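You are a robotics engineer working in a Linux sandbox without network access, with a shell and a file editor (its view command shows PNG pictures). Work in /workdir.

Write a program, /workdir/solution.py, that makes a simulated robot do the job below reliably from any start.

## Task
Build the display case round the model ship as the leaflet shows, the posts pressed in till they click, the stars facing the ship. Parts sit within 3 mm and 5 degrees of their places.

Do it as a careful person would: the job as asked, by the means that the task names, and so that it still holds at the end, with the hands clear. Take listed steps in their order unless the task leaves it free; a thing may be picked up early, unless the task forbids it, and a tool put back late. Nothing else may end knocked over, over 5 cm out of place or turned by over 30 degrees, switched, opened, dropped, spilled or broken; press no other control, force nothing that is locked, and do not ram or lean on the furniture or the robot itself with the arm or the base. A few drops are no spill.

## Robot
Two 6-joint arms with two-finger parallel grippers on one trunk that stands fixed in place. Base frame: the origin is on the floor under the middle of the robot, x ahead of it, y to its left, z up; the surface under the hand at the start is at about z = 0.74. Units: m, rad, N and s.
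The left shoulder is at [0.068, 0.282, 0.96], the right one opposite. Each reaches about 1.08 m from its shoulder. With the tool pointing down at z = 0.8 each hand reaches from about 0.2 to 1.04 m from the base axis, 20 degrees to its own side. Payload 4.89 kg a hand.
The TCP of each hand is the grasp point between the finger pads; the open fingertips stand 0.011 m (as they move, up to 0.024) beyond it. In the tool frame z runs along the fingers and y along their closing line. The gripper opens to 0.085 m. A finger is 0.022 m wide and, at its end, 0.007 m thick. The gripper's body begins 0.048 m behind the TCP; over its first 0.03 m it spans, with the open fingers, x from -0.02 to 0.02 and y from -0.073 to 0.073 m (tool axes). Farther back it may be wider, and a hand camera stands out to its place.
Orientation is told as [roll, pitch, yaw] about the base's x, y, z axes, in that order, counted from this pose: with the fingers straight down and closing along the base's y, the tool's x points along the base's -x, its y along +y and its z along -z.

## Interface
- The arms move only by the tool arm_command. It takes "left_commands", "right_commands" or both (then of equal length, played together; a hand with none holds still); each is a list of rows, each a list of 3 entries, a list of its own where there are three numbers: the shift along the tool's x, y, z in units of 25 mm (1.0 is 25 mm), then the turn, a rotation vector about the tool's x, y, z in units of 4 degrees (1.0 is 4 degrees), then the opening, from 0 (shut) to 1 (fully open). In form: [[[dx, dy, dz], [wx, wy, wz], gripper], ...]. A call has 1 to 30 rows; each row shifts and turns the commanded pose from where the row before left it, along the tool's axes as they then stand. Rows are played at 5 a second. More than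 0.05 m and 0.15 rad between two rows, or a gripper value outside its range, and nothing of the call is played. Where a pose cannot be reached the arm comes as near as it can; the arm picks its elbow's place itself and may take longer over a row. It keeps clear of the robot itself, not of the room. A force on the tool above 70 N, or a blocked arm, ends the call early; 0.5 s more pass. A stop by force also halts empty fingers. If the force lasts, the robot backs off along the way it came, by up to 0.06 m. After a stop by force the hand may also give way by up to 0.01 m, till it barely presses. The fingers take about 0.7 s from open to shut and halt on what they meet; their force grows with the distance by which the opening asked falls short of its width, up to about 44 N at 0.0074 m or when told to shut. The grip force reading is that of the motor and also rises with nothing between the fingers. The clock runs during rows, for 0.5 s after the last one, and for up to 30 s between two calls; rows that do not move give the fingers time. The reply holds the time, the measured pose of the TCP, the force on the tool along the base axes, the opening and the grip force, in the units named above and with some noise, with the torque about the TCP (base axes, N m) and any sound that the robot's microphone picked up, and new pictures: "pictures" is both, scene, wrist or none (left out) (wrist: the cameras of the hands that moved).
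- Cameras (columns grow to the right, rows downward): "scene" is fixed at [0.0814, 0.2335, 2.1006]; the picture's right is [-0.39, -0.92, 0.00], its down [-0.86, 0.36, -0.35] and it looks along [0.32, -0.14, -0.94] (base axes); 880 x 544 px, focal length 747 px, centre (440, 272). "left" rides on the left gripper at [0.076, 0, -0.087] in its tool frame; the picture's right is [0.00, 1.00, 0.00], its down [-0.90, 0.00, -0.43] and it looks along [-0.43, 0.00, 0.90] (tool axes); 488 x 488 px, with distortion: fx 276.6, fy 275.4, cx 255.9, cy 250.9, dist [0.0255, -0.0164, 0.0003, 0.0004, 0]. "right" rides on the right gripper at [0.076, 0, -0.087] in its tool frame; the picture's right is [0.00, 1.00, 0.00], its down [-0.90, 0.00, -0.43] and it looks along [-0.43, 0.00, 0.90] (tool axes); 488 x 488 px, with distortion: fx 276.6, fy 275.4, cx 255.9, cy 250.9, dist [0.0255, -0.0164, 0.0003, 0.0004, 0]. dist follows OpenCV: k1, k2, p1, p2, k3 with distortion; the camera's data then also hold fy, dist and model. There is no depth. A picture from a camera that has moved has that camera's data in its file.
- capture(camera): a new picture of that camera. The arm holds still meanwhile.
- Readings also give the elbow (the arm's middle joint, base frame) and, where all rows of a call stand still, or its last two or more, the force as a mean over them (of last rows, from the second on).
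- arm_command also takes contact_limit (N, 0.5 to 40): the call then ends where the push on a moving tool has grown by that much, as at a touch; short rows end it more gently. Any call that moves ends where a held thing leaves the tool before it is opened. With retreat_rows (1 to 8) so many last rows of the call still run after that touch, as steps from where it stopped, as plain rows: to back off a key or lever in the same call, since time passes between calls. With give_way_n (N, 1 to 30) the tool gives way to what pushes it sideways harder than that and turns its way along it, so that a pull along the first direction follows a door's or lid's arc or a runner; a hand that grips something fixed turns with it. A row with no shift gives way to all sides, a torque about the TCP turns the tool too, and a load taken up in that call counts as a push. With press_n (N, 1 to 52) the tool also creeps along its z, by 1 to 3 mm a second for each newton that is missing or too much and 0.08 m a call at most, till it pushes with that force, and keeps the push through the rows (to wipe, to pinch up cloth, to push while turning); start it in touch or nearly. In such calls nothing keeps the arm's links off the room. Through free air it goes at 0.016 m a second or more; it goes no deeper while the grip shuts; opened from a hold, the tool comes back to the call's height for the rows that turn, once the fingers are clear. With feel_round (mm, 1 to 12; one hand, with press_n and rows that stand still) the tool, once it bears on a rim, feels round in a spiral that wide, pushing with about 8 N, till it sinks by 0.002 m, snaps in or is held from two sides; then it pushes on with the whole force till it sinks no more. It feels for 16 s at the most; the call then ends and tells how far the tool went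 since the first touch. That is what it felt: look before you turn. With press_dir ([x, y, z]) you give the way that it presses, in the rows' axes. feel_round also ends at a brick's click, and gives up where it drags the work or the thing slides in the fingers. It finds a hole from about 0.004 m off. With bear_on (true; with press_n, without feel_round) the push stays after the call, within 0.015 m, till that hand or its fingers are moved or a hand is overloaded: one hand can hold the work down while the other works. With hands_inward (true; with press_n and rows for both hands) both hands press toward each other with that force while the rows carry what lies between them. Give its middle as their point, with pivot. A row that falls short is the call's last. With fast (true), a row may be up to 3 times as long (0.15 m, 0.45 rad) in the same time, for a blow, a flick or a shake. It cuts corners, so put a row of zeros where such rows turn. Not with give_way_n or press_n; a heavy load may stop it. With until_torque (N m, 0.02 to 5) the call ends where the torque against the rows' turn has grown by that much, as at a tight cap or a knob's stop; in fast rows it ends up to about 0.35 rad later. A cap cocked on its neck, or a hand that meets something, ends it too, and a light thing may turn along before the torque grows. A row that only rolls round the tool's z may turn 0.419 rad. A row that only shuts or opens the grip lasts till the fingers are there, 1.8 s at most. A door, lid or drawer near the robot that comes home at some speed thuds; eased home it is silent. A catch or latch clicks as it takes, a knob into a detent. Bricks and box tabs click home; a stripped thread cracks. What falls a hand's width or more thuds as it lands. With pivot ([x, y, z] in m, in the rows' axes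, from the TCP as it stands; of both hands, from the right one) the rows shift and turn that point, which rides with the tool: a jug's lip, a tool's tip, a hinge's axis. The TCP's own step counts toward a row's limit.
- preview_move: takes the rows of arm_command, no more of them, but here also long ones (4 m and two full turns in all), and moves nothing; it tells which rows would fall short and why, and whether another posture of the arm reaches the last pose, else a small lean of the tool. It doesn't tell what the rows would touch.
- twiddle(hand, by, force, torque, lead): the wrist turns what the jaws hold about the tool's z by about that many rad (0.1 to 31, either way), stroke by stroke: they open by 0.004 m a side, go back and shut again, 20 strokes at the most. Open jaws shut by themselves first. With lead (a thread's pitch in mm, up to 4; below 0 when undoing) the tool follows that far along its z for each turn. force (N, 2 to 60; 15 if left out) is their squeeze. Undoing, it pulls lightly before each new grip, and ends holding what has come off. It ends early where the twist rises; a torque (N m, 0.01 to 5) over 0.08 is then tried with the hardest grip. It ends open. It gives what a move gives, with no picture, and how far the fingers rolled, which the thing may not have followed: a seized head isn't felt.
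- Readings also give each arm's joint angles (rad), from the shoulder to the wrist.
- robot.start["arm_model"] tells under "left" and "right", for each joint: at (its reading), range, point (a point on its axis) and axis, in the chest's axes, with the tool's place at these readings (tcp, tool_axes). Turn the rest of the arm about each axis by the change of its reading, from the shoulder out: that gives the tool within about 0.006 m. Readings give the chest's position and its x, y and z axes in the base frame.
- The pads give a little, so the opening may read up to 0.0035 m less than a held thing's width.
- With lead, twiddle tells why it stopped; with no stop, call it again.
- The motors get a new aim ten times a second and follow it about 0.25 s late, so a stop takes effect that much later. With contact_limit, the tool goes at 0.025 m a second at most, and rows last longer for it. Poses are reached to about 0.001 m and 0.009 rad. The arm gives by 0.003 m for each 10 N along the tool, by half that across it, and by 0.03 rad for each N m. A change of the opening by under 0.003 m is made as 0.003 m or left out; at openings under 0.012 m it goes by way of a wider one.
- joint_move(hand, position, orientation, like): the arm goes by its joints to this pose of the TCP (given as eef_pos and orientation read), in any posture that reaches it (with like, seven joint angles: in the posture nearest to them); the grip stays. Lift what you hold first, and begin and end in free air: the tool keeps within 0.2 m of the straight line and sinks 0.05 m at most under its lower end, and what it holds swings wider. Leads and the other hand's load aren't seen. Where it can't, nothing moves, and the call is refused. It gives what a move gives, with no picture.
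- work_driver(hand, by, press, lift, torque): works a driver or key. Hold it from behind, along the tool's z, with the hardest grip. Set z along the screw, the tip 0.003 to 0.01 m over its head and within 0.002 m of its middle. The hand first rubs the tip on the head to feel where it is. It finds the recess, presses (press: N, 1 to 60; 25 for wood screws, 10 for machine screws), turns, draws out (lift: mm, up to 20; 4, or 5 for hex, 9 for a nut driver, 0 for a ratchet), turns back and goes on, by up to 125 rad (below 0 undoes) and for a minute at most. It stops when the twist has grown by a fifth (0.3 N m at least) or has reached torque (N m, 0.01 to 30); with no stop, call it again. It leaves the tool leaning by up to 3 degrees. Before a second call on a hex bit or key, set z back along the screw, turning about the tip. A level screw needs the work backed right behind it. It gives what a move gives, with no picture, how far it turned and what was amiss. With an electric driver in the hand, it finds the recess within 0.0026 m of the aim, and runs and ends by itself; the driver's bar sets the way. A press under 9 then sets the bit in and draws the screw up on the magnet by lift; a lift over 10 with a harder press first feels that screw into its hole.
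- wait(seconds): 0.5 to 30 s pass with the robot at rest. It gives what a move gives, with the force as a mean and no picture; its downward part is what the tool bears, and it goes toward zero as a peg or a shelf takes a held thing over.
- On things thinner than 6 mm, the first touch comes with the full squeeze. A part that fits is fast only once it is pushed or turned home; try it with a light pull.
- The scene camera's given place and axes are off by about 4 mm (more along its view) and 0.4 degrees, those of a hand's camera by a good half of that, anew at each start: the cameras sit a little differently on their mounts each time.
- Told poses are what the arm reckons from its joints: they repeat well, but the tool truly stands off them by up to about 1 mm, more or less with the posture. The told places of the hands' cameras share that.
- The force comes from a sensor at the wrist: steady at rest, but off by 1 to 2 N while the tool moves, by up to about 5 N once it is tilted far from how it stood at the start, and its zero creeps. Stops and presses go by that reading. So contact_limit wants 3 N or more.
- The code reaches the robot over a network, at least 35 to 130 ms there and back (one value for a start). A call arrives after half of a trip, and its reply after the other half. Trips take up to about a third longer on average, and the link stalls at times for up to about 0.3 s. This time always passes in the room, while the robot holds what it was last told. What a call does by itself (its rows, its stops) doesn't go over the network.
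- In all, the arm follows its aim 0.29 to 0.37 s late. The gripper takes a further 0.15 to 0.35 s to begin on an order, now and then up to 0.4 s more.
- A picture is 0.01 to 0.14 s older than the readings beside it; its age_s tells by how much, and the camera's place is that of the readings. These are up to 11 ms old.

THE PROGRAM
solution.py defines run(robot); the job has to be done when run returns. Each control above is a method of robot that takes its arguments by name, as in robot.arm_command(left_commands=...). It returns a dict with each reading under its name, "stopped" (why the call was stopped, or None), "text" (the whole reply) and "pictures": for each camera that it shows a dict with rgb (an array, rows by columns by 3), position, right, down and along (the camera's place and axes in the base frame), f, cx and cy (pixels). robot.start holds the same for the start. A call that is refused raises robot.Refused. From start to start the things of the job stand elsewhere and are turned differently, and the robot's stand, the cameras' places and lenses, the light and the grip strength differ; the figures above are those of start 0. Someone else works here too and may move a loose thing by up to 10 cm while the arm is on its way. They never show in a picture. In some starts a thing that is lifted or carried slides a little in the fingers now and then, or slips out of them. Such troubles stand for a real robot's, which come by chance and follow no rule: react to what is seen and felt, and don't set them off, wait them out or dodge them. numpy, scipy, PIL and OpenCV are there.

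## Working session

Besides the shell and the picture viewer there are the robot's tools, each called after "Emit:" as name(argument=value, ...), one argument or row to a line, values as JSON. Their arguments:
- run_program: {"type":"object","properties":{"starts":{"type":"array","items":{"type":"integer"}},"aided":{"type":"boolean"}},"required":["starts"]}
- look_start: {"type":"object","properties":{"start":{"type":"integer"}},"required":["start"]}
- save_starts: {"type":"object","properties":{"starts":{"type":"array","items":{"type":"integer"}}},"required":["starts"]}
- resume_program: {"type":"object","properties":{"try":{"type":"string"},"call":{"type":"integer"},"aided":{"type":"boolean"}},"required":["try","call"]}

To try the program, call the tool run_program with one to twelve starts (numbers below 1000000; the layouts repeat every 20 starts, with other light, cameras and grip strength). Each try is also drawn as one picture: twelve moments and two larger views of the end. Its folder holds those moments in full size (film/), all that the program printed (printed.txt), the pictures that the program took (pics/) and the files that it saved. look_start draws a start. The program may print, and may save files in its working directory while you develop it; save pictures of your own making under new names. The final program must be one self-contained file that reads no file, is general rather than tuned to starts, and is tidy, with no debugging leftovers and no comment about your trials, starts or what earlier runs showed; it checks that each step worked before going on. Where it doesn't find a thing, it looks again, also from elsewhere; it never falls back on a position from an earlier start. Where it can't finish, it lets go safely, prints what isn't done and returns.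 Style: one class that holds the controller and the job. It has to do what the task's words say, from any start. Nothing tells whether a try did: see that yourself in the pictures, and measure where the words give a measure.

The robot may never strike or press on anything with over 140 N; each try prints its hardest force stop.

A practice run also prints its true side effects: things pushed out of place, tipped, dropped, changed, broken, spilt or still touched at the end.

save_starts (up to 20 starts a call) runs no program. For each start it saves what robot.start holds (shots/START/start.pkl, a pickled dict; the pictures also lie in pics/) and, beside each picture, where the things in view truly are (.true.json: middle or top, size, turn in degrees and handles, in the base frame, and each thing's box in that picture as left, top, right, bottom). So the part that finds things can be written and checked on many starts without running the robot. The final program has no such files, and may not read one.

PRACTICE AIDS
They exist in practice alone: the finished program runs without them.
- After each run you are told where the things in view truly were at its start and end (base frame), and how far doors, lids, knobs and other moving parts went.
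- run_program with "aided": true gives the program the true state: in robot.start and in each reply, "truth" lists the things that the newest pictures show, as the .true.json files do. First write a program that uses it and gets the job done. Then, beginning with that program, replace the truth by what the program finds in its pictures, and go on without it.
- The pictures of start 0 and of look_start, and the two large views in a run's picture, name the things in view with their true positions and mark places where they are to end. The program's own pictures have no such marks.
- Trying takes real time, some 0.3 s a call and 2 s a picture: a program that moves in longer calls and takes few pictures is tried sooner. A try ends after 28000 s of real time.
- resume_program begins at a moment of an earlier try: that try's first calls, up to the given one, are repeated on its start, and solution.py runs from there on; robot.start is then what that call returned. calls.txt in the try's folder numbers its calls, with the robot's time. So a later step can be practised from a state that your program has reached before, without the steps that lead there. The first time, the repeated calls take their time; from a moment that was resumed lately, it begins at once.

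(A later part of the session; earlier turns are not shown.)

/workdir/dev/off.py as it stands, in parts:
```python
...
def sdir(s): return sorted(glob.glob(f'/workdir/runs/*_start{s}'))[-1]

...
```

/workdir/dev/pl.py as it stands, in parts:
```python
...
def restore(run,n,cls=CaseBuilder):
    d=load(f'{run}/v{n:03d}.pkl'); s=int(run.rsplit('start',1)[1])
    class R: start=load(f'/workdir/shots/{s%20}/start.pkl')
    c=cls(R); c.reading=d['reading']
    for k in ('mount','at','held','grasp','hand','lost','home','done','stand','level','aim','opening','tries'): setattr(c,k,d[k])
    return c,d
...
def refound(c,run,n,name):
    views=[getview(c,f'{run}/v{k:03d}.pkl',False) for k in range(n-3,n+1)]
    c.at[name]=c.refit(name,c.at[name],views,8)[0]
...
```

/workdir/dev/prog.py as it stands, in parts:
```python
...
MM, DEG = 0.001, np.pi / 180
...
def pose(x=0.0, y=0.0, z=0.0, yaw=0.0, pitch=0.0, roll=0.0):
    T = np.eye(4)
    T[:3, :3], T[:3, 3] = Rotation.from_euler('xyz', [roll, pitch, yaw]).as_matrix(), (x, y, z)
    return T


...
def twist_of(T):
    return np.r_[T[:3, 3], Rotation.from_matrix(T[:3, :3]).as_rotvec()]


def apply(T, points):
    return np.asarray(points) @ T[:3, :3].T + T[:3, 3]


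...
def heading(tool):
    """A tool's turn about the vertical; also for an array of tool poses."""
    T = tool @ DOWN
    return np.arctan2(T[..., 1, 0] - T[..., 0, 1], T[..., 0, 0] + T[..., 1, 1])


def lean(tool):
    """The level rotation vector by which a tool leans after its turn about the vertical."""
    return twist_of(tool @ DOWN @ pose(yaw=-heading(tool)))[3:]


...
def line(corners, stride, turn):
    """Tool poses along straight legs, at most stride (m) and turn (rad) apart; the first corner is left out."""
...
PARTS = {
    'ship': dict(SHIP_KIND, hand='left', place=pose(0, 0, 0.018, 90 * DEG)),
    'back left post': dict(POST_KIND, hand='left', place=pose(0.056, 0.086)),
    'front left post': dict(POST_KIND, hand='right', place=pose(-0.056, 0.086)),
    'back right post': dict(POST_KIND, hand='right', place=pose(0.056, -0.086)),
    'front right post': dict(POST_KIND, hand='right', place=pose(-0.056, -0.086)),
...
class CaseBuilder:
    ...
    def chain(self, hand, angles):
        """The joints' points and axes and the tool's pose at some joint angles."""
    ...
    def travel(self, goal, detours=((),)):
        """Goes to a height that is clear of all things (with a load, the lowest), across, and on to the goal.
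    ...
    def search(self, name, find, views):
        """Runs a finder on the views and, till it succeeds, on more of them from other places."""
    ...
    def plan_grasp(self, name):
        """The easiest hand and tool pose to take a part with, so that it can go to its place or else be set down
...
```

Emit:
run_program(
  starts=[140,142,143,146,149,154,180,181,187,190],
  aided=true,
)

```text
start 140: the program ran to its end; ended at 1065 s after 470 calls; force stops 0; side effects: none; picture: runs/019_start140/film.png
truly, at the start (base frame, m): model ship middle [0.506, 0.368, 0.764], turned -177.0 degrees; short clear panel middle [0.553, 0.225, 0.794], turned -90.0 degrees; short clear panel middle [0.603, 0.225, 0.794], turned -90.0 degrees; long clear panel middle [0.653, 0.225, 0.794], turned -90.0 degrees; starry panel middle [0.703, 0.225, 0.794], turned -90.0 degrees; clear cover middle [0.678, -0.25, 0.772], turned -90.0 degrees; corner post middle [0.528, -0.165, 0.808], turned -90.0 degrees; corner post middle [0.528, -0.225, 0.808], turned -90.0 degrees; corner post middle [0.528, -0.285, 0.808], turned -90.0 degrees; corner post middle [0.528, -0.345, 0.808], turned -90.0 degrees; black plinth middle [0.623, 0.0, 0.774], turned -90.0 degrees; project board middle [0.628, 0.0, 0.756], turned -90.0 degrees; leaflet middle [0.883, 0.0, 0.873], turned -90.0 degrees
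truly, at the end (base frame, m): model ship middle [0.624, -0.008, 0.806], turned -89.0 degrees; short clear panel middle [0.623, 0.085, 0.818], turned 0.0 degrees; short clear panel middle [0.624, -0.086, 0.818], turned 0.0 degrees; long clear panel middle [0.568, 0.0, 0.818], turned -90.0 degrees; starry panel middle [0.68, 0.0, 0.818], turned -90.0 degrees; clear cover middle [0.624, 0.0, 0.877], turned -90.0 degrees; corner post middle [0.679, 0.086, 0.817], turned 180.0 degrees; corner post middle [0.567, 0.086, 0.817], turned -90.0 degrees; corner post middle [0.68, -0.086, 0.817], turned 0.0 degrees; corner post middle [0.568, -0.086, 0.817], turned -90.0 degrees
108 s: the ship slipped out of the fingers
230 s: the back left post was dropped (forced)
331 s: the back left post was set down for a new grip
531 s: the back right post was dropped (forced)
949 s: the cover was dropped (forced)
The display case is built.

start 142: the program ran to its end; ended at 787 s after 365 calls; force stops 0; side effects: none; picture: runs/019_start142/film.png
truly, at the start (base frame, m): model ship middle [0.513, 0.022, 0.755], turned 159.0 degrees; short clear panel middle [0.653, 0.225, 0.794], turned -90.0 degrees; short clear panel middle [0.703, 0.225, 0.794], turned -90.0 degrees; long clear panel middle [0.753, 0.225, 0.794], turned -90.0 degrees; starry panel middle [0.803, 0.225, 0.794], turned -90.0 degrees; clear cover middle [0.778, -0.25, 0.772], turned -90.0 degrees; corner post middle [0.628, -0.165, 0.808], turned -90.0 degrees; corner post middle [0.628, -0.225, 0.808], turned -90.0 degrees; corner post middle [0.628, -0.285, 0.808], turned -90.0 degrees; corner post middle [0.628, -0.345, 0.808], turned -90.0 degrees; black plinth middle [0.723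, 0.0, 0.774], turned -90.0 degrees; project board middle [0.728, 0.0, 0.756], turned -90.0 degrees
truly, at the end (base frame, m): model ship middle [0.725, -0.008, 0.806], turned -90.0 degrees; short clear panel middle [0.724, 0.086, 0.818], turned 0.0 degrees; short clear panel middle [0.725, -0.085, 0.818], turned 0.0 degrees; long clear panel middle [0.669, 0.001, 0.818], turned -90.0 degrees; starry panel middle [0.781, 0.001, 0.818], turned -90.0 degrees; clear cover middle [0.725, 0.001, 0.877], turned -90.0 degrees; corner post middle [0.781, 0.087, 0.817], turned -90.0 degrees; corner post middle [0.669, 0.086, 0.817], turned -90.0 degrees; corner post middle [0.781, -0.085, 0.817], turned -90.0 degrees; corner post middle [0.669, -0.086, 0.817], turned -90.0 degrees
212 s: the back right post was dropped (forced)
330 s: the front right post was dropped (forced)
575 s: the left panel did not go in
671 s: the cover was dropped (forced)
The display case is built.

start 143: the program ran to its end; ended at 1551 s after 625 calls; force stops 0; side effects: none; picture: runs/019_start143/film.png
truly, at the start (base frame, m): model ship middle [0.631, 0.439, 0.761], turned 156.0 degrees; short clear panel middle [0.553, 0.225, 0.794], turned -90.0 degrees; short clear panel middle [0.603, 0.225, 0.794], turned -90.0 degrees; long clear panel middle [0.653, 0.225, 0.794], turned -90.0 degrees; starry panel middle [0.703, 0.225, 0.794], turned -90.0 degrees; clear cover middle [0.678, -0.25, 0.772], turned -90.0 degrees; corner post middle [0.528, -0.165, 0.808], turned -90.0 degrees; corner post middle [0.528, -0.225, 0.808], turned -90.0 degrees; corner post middle [0.528, -0.285, 0.808], turned -90.0 degrees; corner post middle [0.528, -0.345,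 0.808], turned -90.0 degrees; black plinth middle [0.623, 0.0, 0.774], turned -90.0 degrees; project board middle [0.628, 0.0, 0.756], turned -90.0 degrees
truly, at the end (base frame, m): model ship middle [0.62, -0.006, 0.806], turned -93.0 degrees; short clear panel middle [0.616, -0.084, 0.818], turned -3.0 degrees; short clear panel middle [0.626, 0.088, 0.818], turned -3.0 degrees; long clear panel middle [0.565, 0.005, 0.818], turned -93.0 degrees; starry panel middle [0.677, -0.001, 0.818], turned -93.0 degrees; clear cover middle [0.621, 0.002, 0.877], turned -93.0 degrees; corner post middle [0.682, 0.084, 0.817], turned -93.0 degrees; corner post middle [0.57, 0.091, 0.817], turned 177.0 degrees; corner post middle [0.671, -0.087, 0.817], turned -93.0 degrees; corner post middle [0.56, -0.081, 0.817], turned -93.0 degrees
195 s: the front left post was dropped (forced)
305 s: the front left post did not go in
349 s: the front left post was felt 10 mm off its height
491 s: the front right post was dropped (forced)
818 s: the cover was dropped (forced)
959 s: the cover is not where it was
1073 s: the cover lies where no hand can take it
1198 s: the cover lies where no hand can take it
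1340 s: the cover is not where it was
The display case is built.

start 146: the program ran to its end; ended at 1059 s after 464 calls; force stops 0; side effects: none; picture: runs/019_start146/film.png
truly, at the start (base frame, m): model ship middle [0.628, 0.311, 0.764], turned 152.0 degrees; short clear panel middle [0.703, 0.225, 0.794], turned -90.0 degrees; short clear panel middle [0.753, 0.225, 0.794], turned -90.0 degrees; long clear panel middle [0.803, 0.225, 0.794], turned -90.0 degrees; starry panel middle [0.853, 0.225, 0.794], turned -90.0 degrees; clear cover middle [0.828, -0.25, 0.772], turned -90.0 degrees; corner post middle [0.678, -0.165, 0.808], turned -90.0 degrees; corner post middle [0.678, -0.225, 0.808], turned -90.0 degrees; corner post middle [0.678, -0.285, 0.808], turned -90.0 degrees; corner post middle [0.678, -0.345, 0.808], turned -90.0 degrees; black plinth middle [0.773, 0.0, 0.774], turned -90.0 degrees; project board middle [0.778, 0.0, 0.756], turned -90.0 degrees
truly, at the end (base frame, m): model ship middle [0.774, -0.004, 0.806], turned -90.0 degrees; short clear panel middle [0.774, 0.09, 0.818], turned 1.0 degrees; short clear panel middle [0.775, -0.081, 0.818], turned 1.0 degrees; long clear panel middle [0.718, 0.003, 0.818], turned -90.0 degrees; starry panel middle [0.83, 0.005, 0.818], turned -90.0 degrees; clear cover middle [0.774, 0.004, 0.877], turned 91.0 degrees; corner post middle [0.829, 0.091, 0.817], turned -90.0 degrees; corner post middle [0.717, 0.09, 0.817], turned -90.0 degrees; corner post middle [0.831, -0.081, 0.817], turned 1.0 degrees; corner post middle [0.719, -0.082, 0.817], turned -89.0 degrees
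141 s: the back left post was dropped (forced)
232 s: the back left post slipped out of the fingers
340 s: the back left post did not go in
440 s: the back right post was dropped (forced)
536 s: the back right post was set down for a new grip
936 s: the cover was dropped (forced)
The display case is built.

start 149: the program ran to its end; ended at 1067 s after 389 calls; force stops 0; side effects: none; picture: runs/019_start149/film.png
truly, at the start (base frame, m): model ship middle [0.698, 0.379, 0.764], turned -13.0 degrees; short clear panel middle [0.703, 0.225, 0.794], turned -90.0 degrees; short clear panel middle [0.753, 0.225, 0.794], turned -90.0 degrees; long clear panel middle [0.803, 0.225, 0.794], turned -90.0 degrees; starry panel middle [0.853, 0.225, 0.794], turned -90.0 degrees; clear cover middle [0.828, -0.25, 0.772], turned -90.0 degrees; corner post middle [0.678, -0.165, 0.808], turned -90.0 degrees; corner post middle [0.678, -0.225, 0.808], turned -90.0 degrees; corner post middle [0.678, -0.285, 0.808], turned -90.0 degrees; corner post middle [0.678, -0.345, 0.808], turned -90.0 degrees; black plinth middle [0.773, 0.0, 0.774], turned -90.0 degrees; project board middle [0.778, 0.0, 0.756], turned -90.0 degrees
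truly, at the end (base frame, m): model ship middle [0.773, -0.009, 0.806], turned -90.0 degrees; short clear panel middle [0.703, 0.225, 0.794], turned -90.0 degrees; short clear panel middle [0.753, 0.225, 0.794], turned -90.0 degrees; long clear panel middle [0.803, 0.225, 0.794], turned -90.0 degrees; starry panel middle [0.853, 0.225, 0.794], turned -90.0 degrees; clear cover middle [0.828, -0.25, 0.772], turned -90.0 degrees; corner post middle [0.829, 0.086, 0.817], turned -90.0 degrees; corner post middle [0.692, -0.05, 0.757], turned -151.0 degrees; corner post middle [0.678, -0.285, 0.808], turned -90.0 degrees; corner post middle [0.678, -0.345, 0.808], turned -90.0 degrees
99 s: the ship slipped out of the fingers
265 s: the front left post was dropped (forced)
316 s: the front left post lies where no hand can take it
377 s: the front left post lies where no hand can take it
439 s: the front left post lies where no hand can take it
502 s: the front left post lies where no hand can take it
565 s: the front left post lies where no hand can take it
626 s: the front left post lies where no hand can take it
687 s: the front left post lies where no hand can take it
749 s: the front left post lies where no hand can take it
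810 s: the front left post lies where no hand can take it
871 s: the front left post lies where no hand can take it
932 s: the front left post lies where no hand can take it
993 s: the front left post lies where no hand can take it
1053 s: the front left post lies where no hand can take it
Not done: front left post, back right post, front right post, starry panel, right panel, left panel, front panel, cover

start 154: the program ran to its end; ended at 589 s after 281 calls; force stops 0; side effects: none; picture: runs/019_start154/film.png
truly, at the start (base frame, m): model ship middle [0.444, 0.24, 0.761], turned 119.0 degrees; short clear panel middle [0.553, 0.225, 0.794], turned -90.0 degrees; short clear panel middle [0.603, 0.225, 0.794], turned -90.0 degrees; long clear panel middle [0.653, 0.225, 0.794], turned -90.0 degrees; starry panel middle [0.703, 0.225, 0.794], turned -90.0 degrees; clear cover middle [0.678, -0.25, 0.772], turned -90.0 degrees; corner post middle [0.528, -0.165, 0.808], turned -90.0 degrees; corner post middle [0.528, -0.225, 0.808], turned -90.0 degrees; corner post middle [0.528, -0.285, 0.808], turned -90.0 degrees; corner post middle [0.528, -0.345, 0.808], turned -90.0 degrees; black plinth middle [0.623, 0.0, 0.774], turned -90.0 degrees; project board middle [0.628, 0.0, 0.756], turned -90.0 degrees
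truly, at the end (base frame, m): model ship middle [0.623, -0.008, 0.806], turned -90.0 degrees; short clear panel middle [0.553, 0.225, 0.794], turned -90.0 degrees; short clear panel middle [0.603, 0.225, 0.794], turned -90.0 degrees; long clear panel middle [0.653, 0.225, 0.794], turned -90.0 degrees; starry panel middle [0.703, 0.225, 0.794], turned -90.0 degrees; clear cover middle [0.68, -0.251, 0.772], turned -91.0 degrees; corner post middle [0.679, 0.086, 0.817], turned -90.0 degrees; corner post middle [0.567, 0.086, 0.817], turned -90.0 degrees; corner post middle [0.68, -0.086, 0.817], turned 0.0 degrees; corner post middle [0.419, 0.018, 0.748], turned -1.0 degrees; black plinth middle [0.623, 0.0, 0.774], turned -90.0 degrees; project board middle [0.628, 0.0, 0.756], turned -90.0 degrees
236 s: the back right post was dropped (forced)
377 s: the front right post was dropped (forced)
470 s: the front right post was set down for a new grip
542 s: the arm fell short
543 s: the arm fell short
544 s: the arm fell short
546 s: the arm fell short
547 s: the arm fell short
548 s: the arm fell short
549 s: the arm fell short
558 s: the arm fell short
560 s: the arm fell short
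567 s: the arm fell short
569 s: the arm fell short
575 s: the arm fell short
576 s: the arm fell short
577 s: the arm fell short
578 s: the arm fell short
579 s: the arm fell short
580 s: the arm fell short
581 s: the arm fell short
582 s: the arm fell short
583 s: the arm fell short
584 s: the arm fell short
585 s: the arm fell short
586 s: the arm fell short
587 s: the arm fell short
588 s: the arm fell short
589 s: the arm fell short
Not done: front right post, starry panel, right panel, left panel, front panel, cover

start 180: the program ran to its end; ended at 372 s after 154 calls; force stops 0; side effects: case post1 is still touched; picture: runs/019_start180/film.png
truly, at the start (base frame, m): model ship middle [0.506, 0.368, 0.764], turned -177.0 degrees; short clear panel middle [0.553, 0.225, 0.794], turned -90.0 degrees; short clear panel middle [0.603, 0.225, 0.794], turned -90.0 degrees; long clear panel middle [0.653, 0.225, 0.794], turned -90.0 degrees; starry panel middle [0.703, 0.225, 0.794], turned -90.0 degrees; clear cover middle [0.678, -0.25, 0.772], turned -90.0 degrees; corner post middle [0.528, -0.165, 0.808], turned -90.0 degrees; corner post middle [0.528, -0.225, 0.808], turned -90.0 degrees; corner post middle [0.528, -0.285, 0.808], turned -90.0 degrees; corner post middle [0.528, -0.345, 0.808], turned -90.0 degrees; black plinth middle [0.623, 0.0, 0.774], turned -90.0 degrees; project board middle [0.628, 0.0, 0.756], turned -90.0 degrees; leaflet middle [0.883, 0.0, 0.873], turned -90.0 degrees
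truly, at the end (base frame, m): model ship middle [0.623, -0.008, 0.806], turned -90.0 degrees; short clear panel middle [0.553, 0.225, 0.794], turned -90.0 degrees; short clear panel middle [0.603, 0.225, 0.794], turned -90.0 degrees; long clear panel middle [0.653, 0.225, 0.794], turned -90.0 degrees; starry panel middle [0.703, 0.225, 0.794], turned -90.0 degrees; clear cover middle [0.678, -0.25, 0.772], turned -90.0 degrees; corner post middle [0.679, 0.086, 0.817], turned -90.0 degrees; corner post middle [0.56, 0.089, 0.824], turned 108.0 degrees; corner post middle [0.528, -0.285, 0.808], turned -90.0 degrees; corner post middle [0.528, -0.345, 0.808], turned -90.0 degrees; black plinth middle [0.623, 0.0, 0.774], turned -90.0 degrees; project board middle [0.628, 0.0, 0.756], turned -90.0 degrees; leaflet middle [0.883, 0.0, 0.873], turned -90.0 degrees
186 s: the front left post was dropped (forced)
256 s: the front left post is not where it was
372 s: the arm fell short
372 s: no clear way
372 s: no clear way
372 s: no clear way
372 s: no clear way
372 s: no clear way
372 s: no clear way
372 s: no clear way
372 s: no clear way
372 s: no clear way
372 s: no clear way
372 s: no clear way
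372 s: no clear way
372 s: no clear way
372 s: no clear way
372 s: no clear way
372 s: no clear way
372 s: no clear way
372 s: no clear way
372 s: no clear way
372 s: no clear way
372 s: no clear way
372 s: no clear way
372 s: no clear way
372 s: no clear way
372 s: no clear way
372 s: no clear way
372 s: no clear way
372 s: no clear way
372 s: no clear way
372 s: no clear way
372 s: no clear way
372 s: no clear way
372 s: no clear way
372 s: no clear way
372 s: no clear way
372 s: no clear way
372 s: no clear way
372 s: no clear way
372 s: no clear way
Not done: front left post, back right post, front right post, starry panel, right panel, left panel, front panel, cover

start 181: the program ran to its end; ended at 927 s after 418 calls; force stops 0; side effects: none; picture: runs/019_start181/film.png
truly, at the start (base frame, m): model ship middle [0.663, 0.347, 0.764], turned 82.0 degrees; short clear panel middle [0.703, 0.225, 0.794], turned -90.0 degrees; short clear panel middle [0.753, 0.225, 0.794], turned -90.0 degrees; long clear panel middle [0.803, 0.225, 0.794], turned -90.0 degrees; starry panel middle [0.853, 0.225, 0.794], turned -90.0 degrees; clear cover middle [0.828, -0.25, 0.772], turned -90.0 degrees; corner post middle [0.678, -0.165, 0.808], turned -90.0 degrees; corner post middle [0.678, -0.225, 0.808], turned -90.0 degrees; corner post middle [0.678, -0.285, 0.808], turned -90.0 degrees; corner post middle [0.678, -0.345, 0.808], turned -90.0 degrees; black plinth middle [0.773, 0.0, 0.774], turned -90.0 degrees; project board middle [0.778, 0.0, 0.756], turned -90.0 degrees
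truly, at the end (base frame, m): model ship middle [0.773, -0.008, 0.806], turned -90.0 degrees; short clear panel middle [0.773, -0.086, 0.818], turned -1.0 degrees; short clear panel middle [0.775, 0.086, 0.818], turned -1.0 degrees; long clear panel middle [0.718, 0.001, 0.818], turned -91.0 degrees; starry panel middle [0.829, -0.001, 0.818], turned -91.0 degrees; clear cover middle [0.774, 0.0, 0.877], turned -91.0 degrees; corner post middle [0.831, 0.085, 0.817], turned -91.0 degrees; corner post middle [0.719, 0.087, 0.817], turned -92.0 degrees; corner post middle [0.829, -0.087, 0.817], turned 89.0 degrees; corner post middle [0.717, -0.085, 0.817], turned -1.0 degrees
249 s: the back right post was dropped (forced)
346 s: the back right post was set down for a new grip
493 s: the front right post was dropped (forced)
841 s: the cover was dropped (forced)
The display case is built.

start 187: the program ran to its end; ended at 1179 s after 518 calls; force stops 0; side effects: none; picture: runs/019_start187/film.png
truly, at the start (base frame, m): model ship middle [0.622, 0.092, 0.764], turned -134.0 degrees; short clear panel middle [0.703, 0.225, 0.794], turned -90.0 degrees; short clear panel middle [0.753, 0.225, 0.794], turned -90.0 degrees; long clear panel middle [0.803, 0.225, 0.794], turned -90.0 degrees; starry panel middle [0.853, 0.225, 0.794], turned -90.0 degrees; clear cover middle [0.828, -0.25, 0.772], turned -90.0 degrees; corner post middle [0.678, -0.165, 0.808], turned -90.0 degrees; corner post middle [0.678, -0.225, 0.808], turned -90.0 degrees; corner post middle [0.678, -0.285, 0.808], turned -90.0 degrees; corner post middle [0.678, -0.345, 0.808], turned -90.0 degrees
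truly, at the end (base frame, m): model ship middle [0.773, -0.008, 0.806], turned -91.0 degrees; short clear panel middle [0.772, -0.085, 0.818], turned -1.0 degrees; short clear panel middle [0.775, 0.087, 0.818], turned -1.0 degrees; long clear panel middle [0.717, 0.001, 0.818], turned -91.0 degrees; starry panel middle [0.829, 0.0, 0.818], turned -91.0 degrees; clear cover middle [0.773, 0.0, 0.877], turned -91.0 degrees; corner post middle [0.831, 0.086, 0.817], turned -91.0 degrees; corner post middle [0.719, 0.088, 0.817], turned -1.0 degrees; corner post middle [0.828, -0.086, 0.817], turned 89.0 degrees; corner post middle [0.716, -0.084, 0.817], turned -91.0 degrees
195 s: the front left post was dropped (forced)
304 s: the front left post was set down for a new grip
405 s: the front left post did not go in
478 s: the back right post was dropped (forced)
585 s: the back right post was set down for a new grip
979 s: the cover was dropped (forced)
981 s: the arm fell short
1069 s: the cover slipped out of the fingers
The display case is built.

start 190: the program ran to its end; ended at 813 s after 361 calls; force stops 0; side effects: none; picture: runs/019_start190/film.png
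truly, at the start (base frame, m): model ship middle [0.71, 0.365, 0.764], turned 161.0 degrees; short clear panel middle [0.703, 0.225, 0.794], turned -90.0 degrees; short clear panel middle [0.753, 0.225, 0.794], turned -90.0 degrees; long clear panel middle [0.803, 0.225, 0.794], turned -90.0 degrees; starry panel middle [0.853, 0.225, 0.794], turned -90.0 degrees; clear cover middle [0.828, -0.25, 0.772], turned -90.0 degrees; corner post middle [0.678, -0.165, 0.808], turned -90.0 degrees; corner post middle [0.678, -0.225, 0.808], turned -90.0 degrees; corner post middle [0.678, -0.285, 0.808], turned -90.0 degrees; corner post middle [0.678, -0.345, 0.808], turned -90.0 degrees; black plinth middle [0.773, 0.0, 0.774], turned -90.0 degrees; project board middle [0.778, 0.0, 0.756], turned -90.0 degrees
truly, at the end (base frame, m): model ship middle [0.774, -0.008, 0.806], turned -90.0 degrees; short clear panel middle [0.774, 0.086, 0.818], turned 0.0 degrees; short clear panel middle [0.774, -0.086, 0.818], turned 0.0 degrees; long clear panel middle [0.718, 0.0, 0.818], turned -90.0 degrees; starry panel middle [0.83, 0.0, 0.818], turned -90.0 degrees; clear cover middle [0.774, 0.0, 0.877], turned -90.0 degrees; corner post middle [0.83, 0.086, 0.817], turned -90.0 degrees; corner post middle [0.718, 0.086, 0.817], turned -90.0 degrees; corner post middle [0.829, -0.086, 0.817], turned -90.0 degrees; corner post middle [0.717, -0.086, 0.817], turned -90.0 degrees
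142 s: the back left post was dropped (forced)
367 s: the front right post was dropped (forced)
703 s: the cover was dropped (forced)
The display case is built.
```

```bash
cd /workdir/runs; echo 154; awk '$1>425 && $1<548' 019_start154/log.txt | grep -v LOST | cut -c1-200; echo 180;  awk '$1>230' 019_start180/log.txt | grep -v LOST| head -24 | cut -c1-200; echo 187; awk '$1>965 && $1<1075' 019_start187/log.txt | cut -c1-200; echo 143; awk '$1>250 && $1<420 || $1>815' 019_start143/log.txt | grep -v LOST | cut -c1-200
```

```text
154
 428.5 c205 v50 FOUND front right post q 0.91 4 views, on board [-43.7 -227.3 8.1 -89.6 10.7 -8.4] err [-0.8 0.8 -0.1] yaw -0.2 tilt 90.2/90
 428.5 c205 v50 == fetch front right post
 443.2 c208 v51 locate front right post q 0.91 moved [-0.2 0.2 -0.1 0.1 0.2 1.0] err [-0.9 0.7 -0.1] yaw 7.8 tilt 90.3/90
 455.7 c216 v51 fetched front right post w [15.8] F 30.9 right lean [0.3 2.7] yaw 78 hold [-23.0 -0.0 10.0] err [-0.4 0.6 0.0] yaw 7.0 tilt 90.3/90
 460.2 c218 v52 in hand q 0.90 right lean [0.1 -0.0] yaw 90 slid [6.0 -0.1 1.4 0.0 -0.0 -0.0] err [-0.2 2.0 -6.4] yaw -8.6 tilt 89.9/90
 466.1 c221 v52 lowered True [4.1 -1.0 0.5 0.3 -0.1 -0.0] F [-0.1, -0.4, 0.2]
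 466.1 c221 v52 let go [4.1 -1.0 0.5 0.3 -0.1 -0.0]
 470.3 c224 v52 !! the front right post was set down for a new grip
 524.3 c245 v62 FOUND front right post q 0.94 4 views, on board [-209.9 -25.7 -1.4 -1.7 -127.2 -127.1] err [-0.4 0.6 -0.6] yaw 0.3 tilt 90.0/90
 524.3 c245 v62 == fetch front right post
 541.9 c248 v62 !! the arm fell short
 541.9 c248 v62 == fetch front right post
 543.1 c249 v62 !! the arm fell short
 543.1 c249 v62 == fetch front right post
 544.4 c250 v62 !! the arm fell short
 544.4 c250 v62 == fetch front right post
 545.7 c251 v62 !! the arm fell short
 545.7 c251 v62 == fetch front right post
 546.9 c252 v62 !! the arm fell short
 546.9 c252 v62 == fetch front right post
180
 236.8 c114 v33 FOUND front left post q 0.15 4 views, on board [-114.5 -59.7 8.1 65.1 -60.2 68.1] err [10.5 -83.5 6.1] yaw -30.7 tilt 82.1/90
 236.8 c114 v33 == fetch front left post
 256.5 c118 v34 locate front left post q 0.17 moved [0.0 0.0 0.0 -0.0 0.0 0.0] err [10.5 -83.5 6.1] yaw -30.7 tilt 82.1/90
 256.5 c118 v34 !! the front left post is not where it was
 313.4 c139 v44 FOUND front left post q 0.93 4 views, on board [-129.0 -63.6 7.8 -73.9 -65.0 -69.8] err [-0.2 0.0 -0.5] yaw 4.9 tilt 90.3/90
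 313.4 c139 v44 == fetch front left post
 335.1 c143 v45 locate front left post q 0.76 moved [0.1 -0.0 -0.0 -0.0 0.0 -0.1] err [-0.2 -0.0 -0.4] yaw 4.8 tilt 90.3/90
 343.8 c148 v45 fetched front left post w [16.0] F 37.1 right lean [-30.0 5.0] yaw -93 hold [19.8 0.0 73.8] err [-0.6 0.8 -1.3] yaw 4.6 tilt 90.3/90
 359.0 c151 v46 in hand q 0.83 right lean [-0.3 -60.3] yaw 180 slid [0.1 0.1 -1.4 0.0 -0.0 0.0] err [0.5 -0.3 -0.7] yaw -0.1 tilt 0.3/1
 359.0 c151 v46 plinth q 0.97 moved [-0.5 0.8 -0.0 0.0 0.0 0.2]
 371.7 c154 v46 !! the arm fell short
 371.7 c154 v46 !! no clear way
 371.7 c154 v46 !! no clear way
 371.7 c154 v46 !! no clear way
 371.7 c154 v46 !! no clear way
 371.7 c154 v46 !! no clear way
 371.7 c154 v46 !! no clear way
 371.7 c154 v46 !! no clear way
 371.7 c154 v46 !! no clear way
 371.7 c154 v46 !! no clear way
 371.7 c154 v46 !! no clear way
 371.7 c154 v46 !! no clear way
 371.7 c154 v46 !! no clear way
 371.7 c154 v46 !! no clear way
187
 969.3 c437 v91 locate cover q 0.89 moved [-0.8 -0.9 0.2 0.1 0.0 -0.3] err [-0.1 0.0 0.1] yaw -0.1 tilt 0.1/0
 977.5 c442 v91 fetched cover w [21.8] F 42.7 right lean [-0.2 0.1] yaw -0 hold [0.3 -0.0 30.3] err [-0.1 0.6 0.1] yaw -0.2 tilt 0.2/0
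 979.2 c443 v91 DROP cover share 0.78 at [8.7 -62.1 150.1]
 979.2 c443 v91 !! the cover was dropped (forced)
 979.2 c443 v91 LOST cover [([0.828, -0.251, 0.772], -90.0, 0)]
 981.3 c444 v91 !! the arm fell short
 981.3 c444 v91 LOST cover [([0.828, -0.251, 0.772], -90.0, 0)]
1036.7 c465 v101 FOUND cover q 0.79 4 views, on board [48.9 -251.4 10.5 0.1 -0.2 -0.2] err [-0.5 0.5 0.3] yaw -0.1 tilt 0.2/0
1036.7 c465 v101 == fetch cover
1057.4 c468 v102 locate cover q 0.91 moved [0.1 0.0 0.0 -0.0 0.1 -0.0] err [-0.4 0.5 0.3] yaw -0.1 tilt 0.2/0
1067.0 c473 v102 fetched cover w [21.8] F 43.4 right lean [0.1 0.0] yaw 0 hold [0.3 0.0 29.7] err [-0.6 0.1 0.4] yaw -0.0 tilt 0.1/0
1068.8 c474 v102   heard None stopped in row 5 (right hand): the held thing left the tool; the commanded pose is now the measured one tcp [821.7 -226.8 928.0]
1068.8 c474 v102 !! the cover slipped out of the fingers
1068.8 c474 v102 LOST cover [([0.828, -0.251, 0.772], -90.0, 0)]
143
 252.0 c122 v33 FOUND front left post q 0.87 4 views, on board [-51.4 51.4 32.3 3.1 124.7 124.5] err [-0.0 0.9 0.6] yaw 24.8 tilt 90.1/90
 252.0 c122 v33 == fetch front left post
 275.0 c126 v34 locate front left post q 0.84 moved [0.0 -0.0 0.0 -0.0 -0.0 -0.1] err [-0.0 0.9 0.2] yaw 21.1 tilt 90.1/90
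 283.6 c131 v34 fetched front left post w [15.9] F 41.4 right lean [-15.0 0.1] yaw -94 hold [18.1 0.0 67.4] err [-0.2 0.6 -0.1] yaw 14.3 tilt 90.1/90
 299.2 c134 v35 in hand q 0.89 right lean [-0.4 -75.0] yaw 179 slid [-0.1 -0.1 0.0 -0.0 0.1 -0.0] err [-0.4 0.2 0.4] yaw -1.4 tilt 0.3/0
 299.2 c134 v35 plinth q 0.83 moved [-1.1 -1.1 0.0 0.0 0.0 -0.2]
 303.2 c136 v35 lowered False [0.2 -0.6 10.9 -0.3 0.0 0.2] F [3.4, -1.1, 4.6]
 304.9 c137 v35 !! the front left post did not go in
 307.5 c139 v36 in hand q 0.83 right lean [-1.2 -75.0] yaw 179 slid [-0.0 -0.0 0.0 0.0 0.0 0.0] err [-0.2 -0.0 0.6] yaw -0.8 tilt 0.3/0
 307.5 c139 v36 plinth q 0.86 moved [-0.4 -0.9 0.0 0.0 0.0 -0.3]
 332.9 c145 v36 press 8 {'rows': 2, 'feel_round': 3} [548.7 91.8 841.0] [0.0, 2.7, 17.3] False
 332.9 c145 v36 lowered True [2.0 -4.3 1.0 -0.7 0.5 -0.5] F [0.0, 2.7, 17.3]
 334.4 c146 v36 press 8  [549.9 90.9 841.2] [1.0, 2.3, 8.2] False
 334.4 c146 v36 let go [1.5 -2.9 1.0 -0.2 -0.2 -0.3]
 348.7 c155 v36 !! the front left post was felt 10 mm off its height
 404.1 c176 v46 FOUND front left post q 0.86 4 views, on board [-61.0 90.1 25.6 -0.1 -0.2 -92.0] err [0.2 -0.1 0.5] yaw -0.1 tilt 0.2/0
 817.7 c368 v77 DROP cover share 0.59 at [22.0 -123.5 150.9]
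 817.7 c368 v77 !! the cover was dropped (forced)
 940.2 c414 v99 FOUND cover q 0.37 4 views, on board [131.6 413.3 38.4 4.2 43.1 0.9] err [107.3 556.7 -40.0] yaw 2.0 tilt 43.3/44
 940.2 c414 v99 == fetch cover
 959.4 c417 v100 locate cover q 0.32 moved [0.0 0.0 0.0 -0.0 0.0 -0.0] err [107.3 556.7 -40.0] yaw 2.0 tilt 43.3/44
 959.4 c417 v100 !! the cover is not where it was
1073.0 c460 v121 FOUND cover q 0.36 4 views, on board [117.4 400.8 63.3 -107.7 -94.4 42.9] err [75.5 545.4 -33.3] yaw 82.8 tilt 135.1/44
1073.0 c460 v121 == fetch cover
1073.0 c460 v121 !! the cover lies where no hand can take it
1197.7 c502 v142 FOUND cover q 0.35 4 views, on board [116.5 383.4 64.2 100.0 -103.5 -44.7] err [74.6 528.2 -32.5] yaw 86.1 tilt 135.0/44
1197.7 c502 v142 == fetch cover
1197.7 c502 v142 !! the cover lies where no hand can take it
1321.5 c544 v163 FOUND cover q 0.36 4 views, on board [130.6 410.2 44.1 -0.3 45.3 -2.4] err [106.6 554.1 -34.7] yaw -4.4 tilt 45.3/44
1321.5 c544 v163 == fetch cover
1340.1 c547 v164 locate cover q 0.35 moved [0.0 0.0 0.0 -0.0 0.0 -0.0] err [106.6 554.1 -34.7] yaw -4.4 tilt 45.3/44
1340.1 c547 v164 !! the cover is not where it was
1490.5 c603 v191 FOUND cover q 0.75 4 views, on board [34.6 -136.3 79.7 -0.3 66.0 -166.9] err [0.3 -0.5 0.8] yaw -0.6 tilt 43.2/44
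1490.5 c603 v191 == fetch cover
1514.2 c607 v192 locate cover q 0.73 moved [0.0 -0.1 0.2 0.1 -0.0 0.0] err [0.3 -0.6 1.0] yaw -0.6 tilt 43.1/44
1523.8 c612 v192 fetched cover w [21.9] F 41.3 right lean [28.1 0.1] yaw -90 hold [-0.0 -5.9 29.0] err [0.1 -0.4 1.1] yaw -0.7 tilt 43.1/44
1528.1 c614 v193 in hand q 0.73 right lean [-14.7 1.1] yaw -93 slid [0.3 0.1 -1.5 -0.0 -0.6 0.0] err [-0.6 0.1 -0.0] yaw -0.4 tilt 0.8/1
1528.1 c614 v193 plinth q 0.65 moved [0.1 -0.3 0.0 0.0 0.0 0.0]
1533.2 c617 v193 lowered False [-0.0 0.1 0.7 0.1 -0.3 0.1] F [-1.2, 0.0, -0.8]
1534.7 c618 v193 press 5  [621.0 7.8 895.0] [-1.6, -0.8, 3.4] False
1534.7 c618 v193 let go [-0.0 0.1 0.7 0.1 -0.3 0.1]
1546.8 c624 v194 plinth q 0.69 moved [0.2 -0.1 -0.0 0.0 0.0 -0.1]
1546.8 c624 v194 locate cover q 0.76 moved [0.2 -0.9 0.2 -0.0 0.0 0.2] err [-0.2 -1.0 -0.3] yaw -0.5 tilt 0.0/0
```

```bash
cd /workdir/dev; grep -m2 FOUND.front ../runs/019_start149/log.txt | cut -c1-200; cat > t1.py <<'E'
from pl import *
import re
run=sdir(149); name='front left post'; n=int(re.search(r' v(\d+) FOUND front left',open(run+'/log.txt').read())[1]); c,d=restore(run,n); c.at[name]=c.at.get(name,c.lost[name]); refound(c,run,n,name)
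print(apply(inv(c.at['plinth'])@c.at[name],[[0,0,0],[0,0,.091]])/MM)
run=sdir(154); name='front right post'; c,d=restore(run,62); refound(c,run,62,name); c.fumbles=1
hand,tool=c.plan_grasp(name); goal=tool@pose(*PARTS[name]['looks'][0]); start=c.aim[hand]
for T in (start,goal): print(hand,c.hand,np.round(T[:3,3],3),heading(T)/DEG,lean(T)/DEG)
ways=[]; c.move=lambda *k,**o: ways.append(k); c.hand=hand; c.travel(goal)
angles=np.array(c.reading[hand+'_joint angles'])
for T in line([start,*ways[0]],.08,.3):
    for _ in range(8):
        points, axes, tl = c.chain(hand, angles); miss = np.r_[(T - tl)[:3, 3], twist_of(T @ inv(tl))[3:]]
        J = np.r_[np.cross(axes, tl[:3, 3] - points).T, axes.T]; angles=angles+J.T @ np.linalg.solve(J @ J.T + 1e-4 * np.eye(6), miss)
    print(np.round(T[:3,3],3),np.round(angles,2), round(axes[4]@axes[6],2), np.round(points[4:],2).tolist())
E
OMP_NUM_THREADS=1 python3 t1.py; sed -n 243,252p ../runs/019_start154/calls.txt; ls ../runs/019_start154/film
```

```text
 315.8 c148 v45 FOUND front left post q 0.89 4 views, on board [-86.9 -92.9 7.8 -70.1 -68.7 -69.5] err [0.1 0.4 -0.6] yaw -20.5 tilt 90.1/90
 377.2 c168 v55 FOUND front left post q 0.87 4 views, on board [-86.9 -92.8 8.0 -2.7 -127.1 -126.5] err [0.1 0.5 -0.5] yaw -29.7 tilt 90.2/90
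[[-81.36989051 -92.82813873 -16.08403718]
 [-80.15819105  -1.8366283  -16.36118946]]
right right [0.421 0.029 0.815] 100.0 [0. 0. 0.]
right right [0.42  0.093 0.807] -90.33349108151766 [-4.50071652e+01  1.29219428e+00  1.82177601e-15]
[0.42  0.029 0.815] [ 0.66  0.47  0.    1.92  2.39  1.57 -1.09] -0.0 [[0.42, -0.13, 1.06], [0.34, -0.03, 1.06], [0.42, 0.03, 0.96]]
[0.42  0.033 0.815] [ 0.68  0.49  0.    1.87  2.32  1.61 -0.82] 0.04 [[0.42, -0.11, 1.06], [0.34, -0.02, 1.06], [0.42, 0.04, 0.96]]
[0.42  0.038 0.815] [ 0.71  0.51  0.    1.83  2.26  1.65 -0.56] 0.08 [[0.43, -0.1, 1.06], [0.35, 0.0, 1.06], [0.42, 0.05, 0.96]]
[0.42  0.042 0.815] [ 0.73  0.53  0.    1.78  2.19  1.69 -0.3 ] 0.12 [[0.43, -0.08, 1.06], [0.35, 0.02, 1.06], [0.42, 0.07, 0.95]]
[0.42  0.047 0.815] [ 0.75  0.56  0.    1.73  2.13  1.73 -0.03] 0.16 [[0.44, -0.06, 1.07], [0.35, 0.03, 1.07], [0.42, 0.08, 0.95]]
[0.42  0.052 0.815] [0.77 0.59 0.   1.67 2.06 1.76 0.23] 0.19 [[0.44, -0.04, 1.07], [0.35, 0.05, 1.07], [0.42, 0.09, 0.95]]
[0.42  0.056 0.815] [0.79 0.62 0.   1.62 1.99 1.8  0.5 ] 0.23 [[0.44, -0.02, 1.07], [0.35, 0.07, 1.07], [0.42, 0.1, 0.95]]
[0.42  0.061 0.815] [0.81 0.65 0.   1.57 1.91 1.83 0.76] 0.26 [[0.45, -0.0, 1.07], [0.36, 0.08, 1.07], [0.42, 0.12, 0.95]]
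[0.42  0.066 0.815] [0.82 0.68 0.   1.51 1.84 1.86 1.03] 0.29 [[0.45, 0.02, 1.07], [0.36, 0.1, 1.07], [0.42, 0.13, 0.94]]
[0.42  0.07  0.815] [0.84 0.71 0.   1.45 1.76 1.89 1.3 ] 0.31 [[0.46, 0.03, 1.07], [0.36, 0.12, 1.07], [0.42, 0.14, 0.94]]
[0.42  0.075 0.815] [0.86 0.75 0.   1.39 1.69 1.91 1.56] 0.34 [[0.46, 0.05, 1.06], [0.37, 0.14, 1.06], [0.42, 0.15, 0.93]]
[0.42  0.079 0.815] [0.87 0.79 0.   1.33 1.61 1.94 1.83] 0.36 [[0.47, 0.07, 1.06], [0.37, 0.15, 1.06], [0.42, 0.16, 0.93]]
[0.42  0.084 0.815] [0.88 0.83 0.   1.26 1.53 1.96 2.1 ] 0.38 [[0.47, 0.09, 1.06], [0.37, 0.17, 1.06], [0.42, 0.17, 0.93]]
[0.42  0.089 0.815] [0.9  0.87 0.   1.19 1.44 1.98 2.37] 0.4 [[0.47, 0.11, 1.05], [0.37, 0.19, 1.05], [0.42, 0.18, 0.92]]
[0.42  0.093 0.815] [0.91 0.91 0.   1.12 1.36 2.   2.64] 0.42 [[0.48, 0.13, 1.05], [0.38, 0.2, 1.05], [0.42, 0.19, 0.92]]
[0.42  0.093 0.807] [0.91 0.92 0.   1.13 1.37 2.   2.64] 0.42 [[0.48, 0.13, 1.04], [0.38, 0.2, 1.04], [0.42, 0.19, 0.91]]
243 519.7 s arm_command
244 523.1 s arm_command
245 524.3 s arm_command
246 534.3 s arm_command
247 540.9 s arm_command
248 541.9 s arm_command
249 543.1 s arm_command
250 544.4 s arm_command
251 545.7 s arm_command
252 546.9 s arm_command
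00_0s.png
01_23s.png
02_48s.png
03_81s.png
04_107s.png
05_138s.png
06_176s.png
07_219s.png
08_274s.png
09_377s.png
10_470s.png
11_589s.png
```

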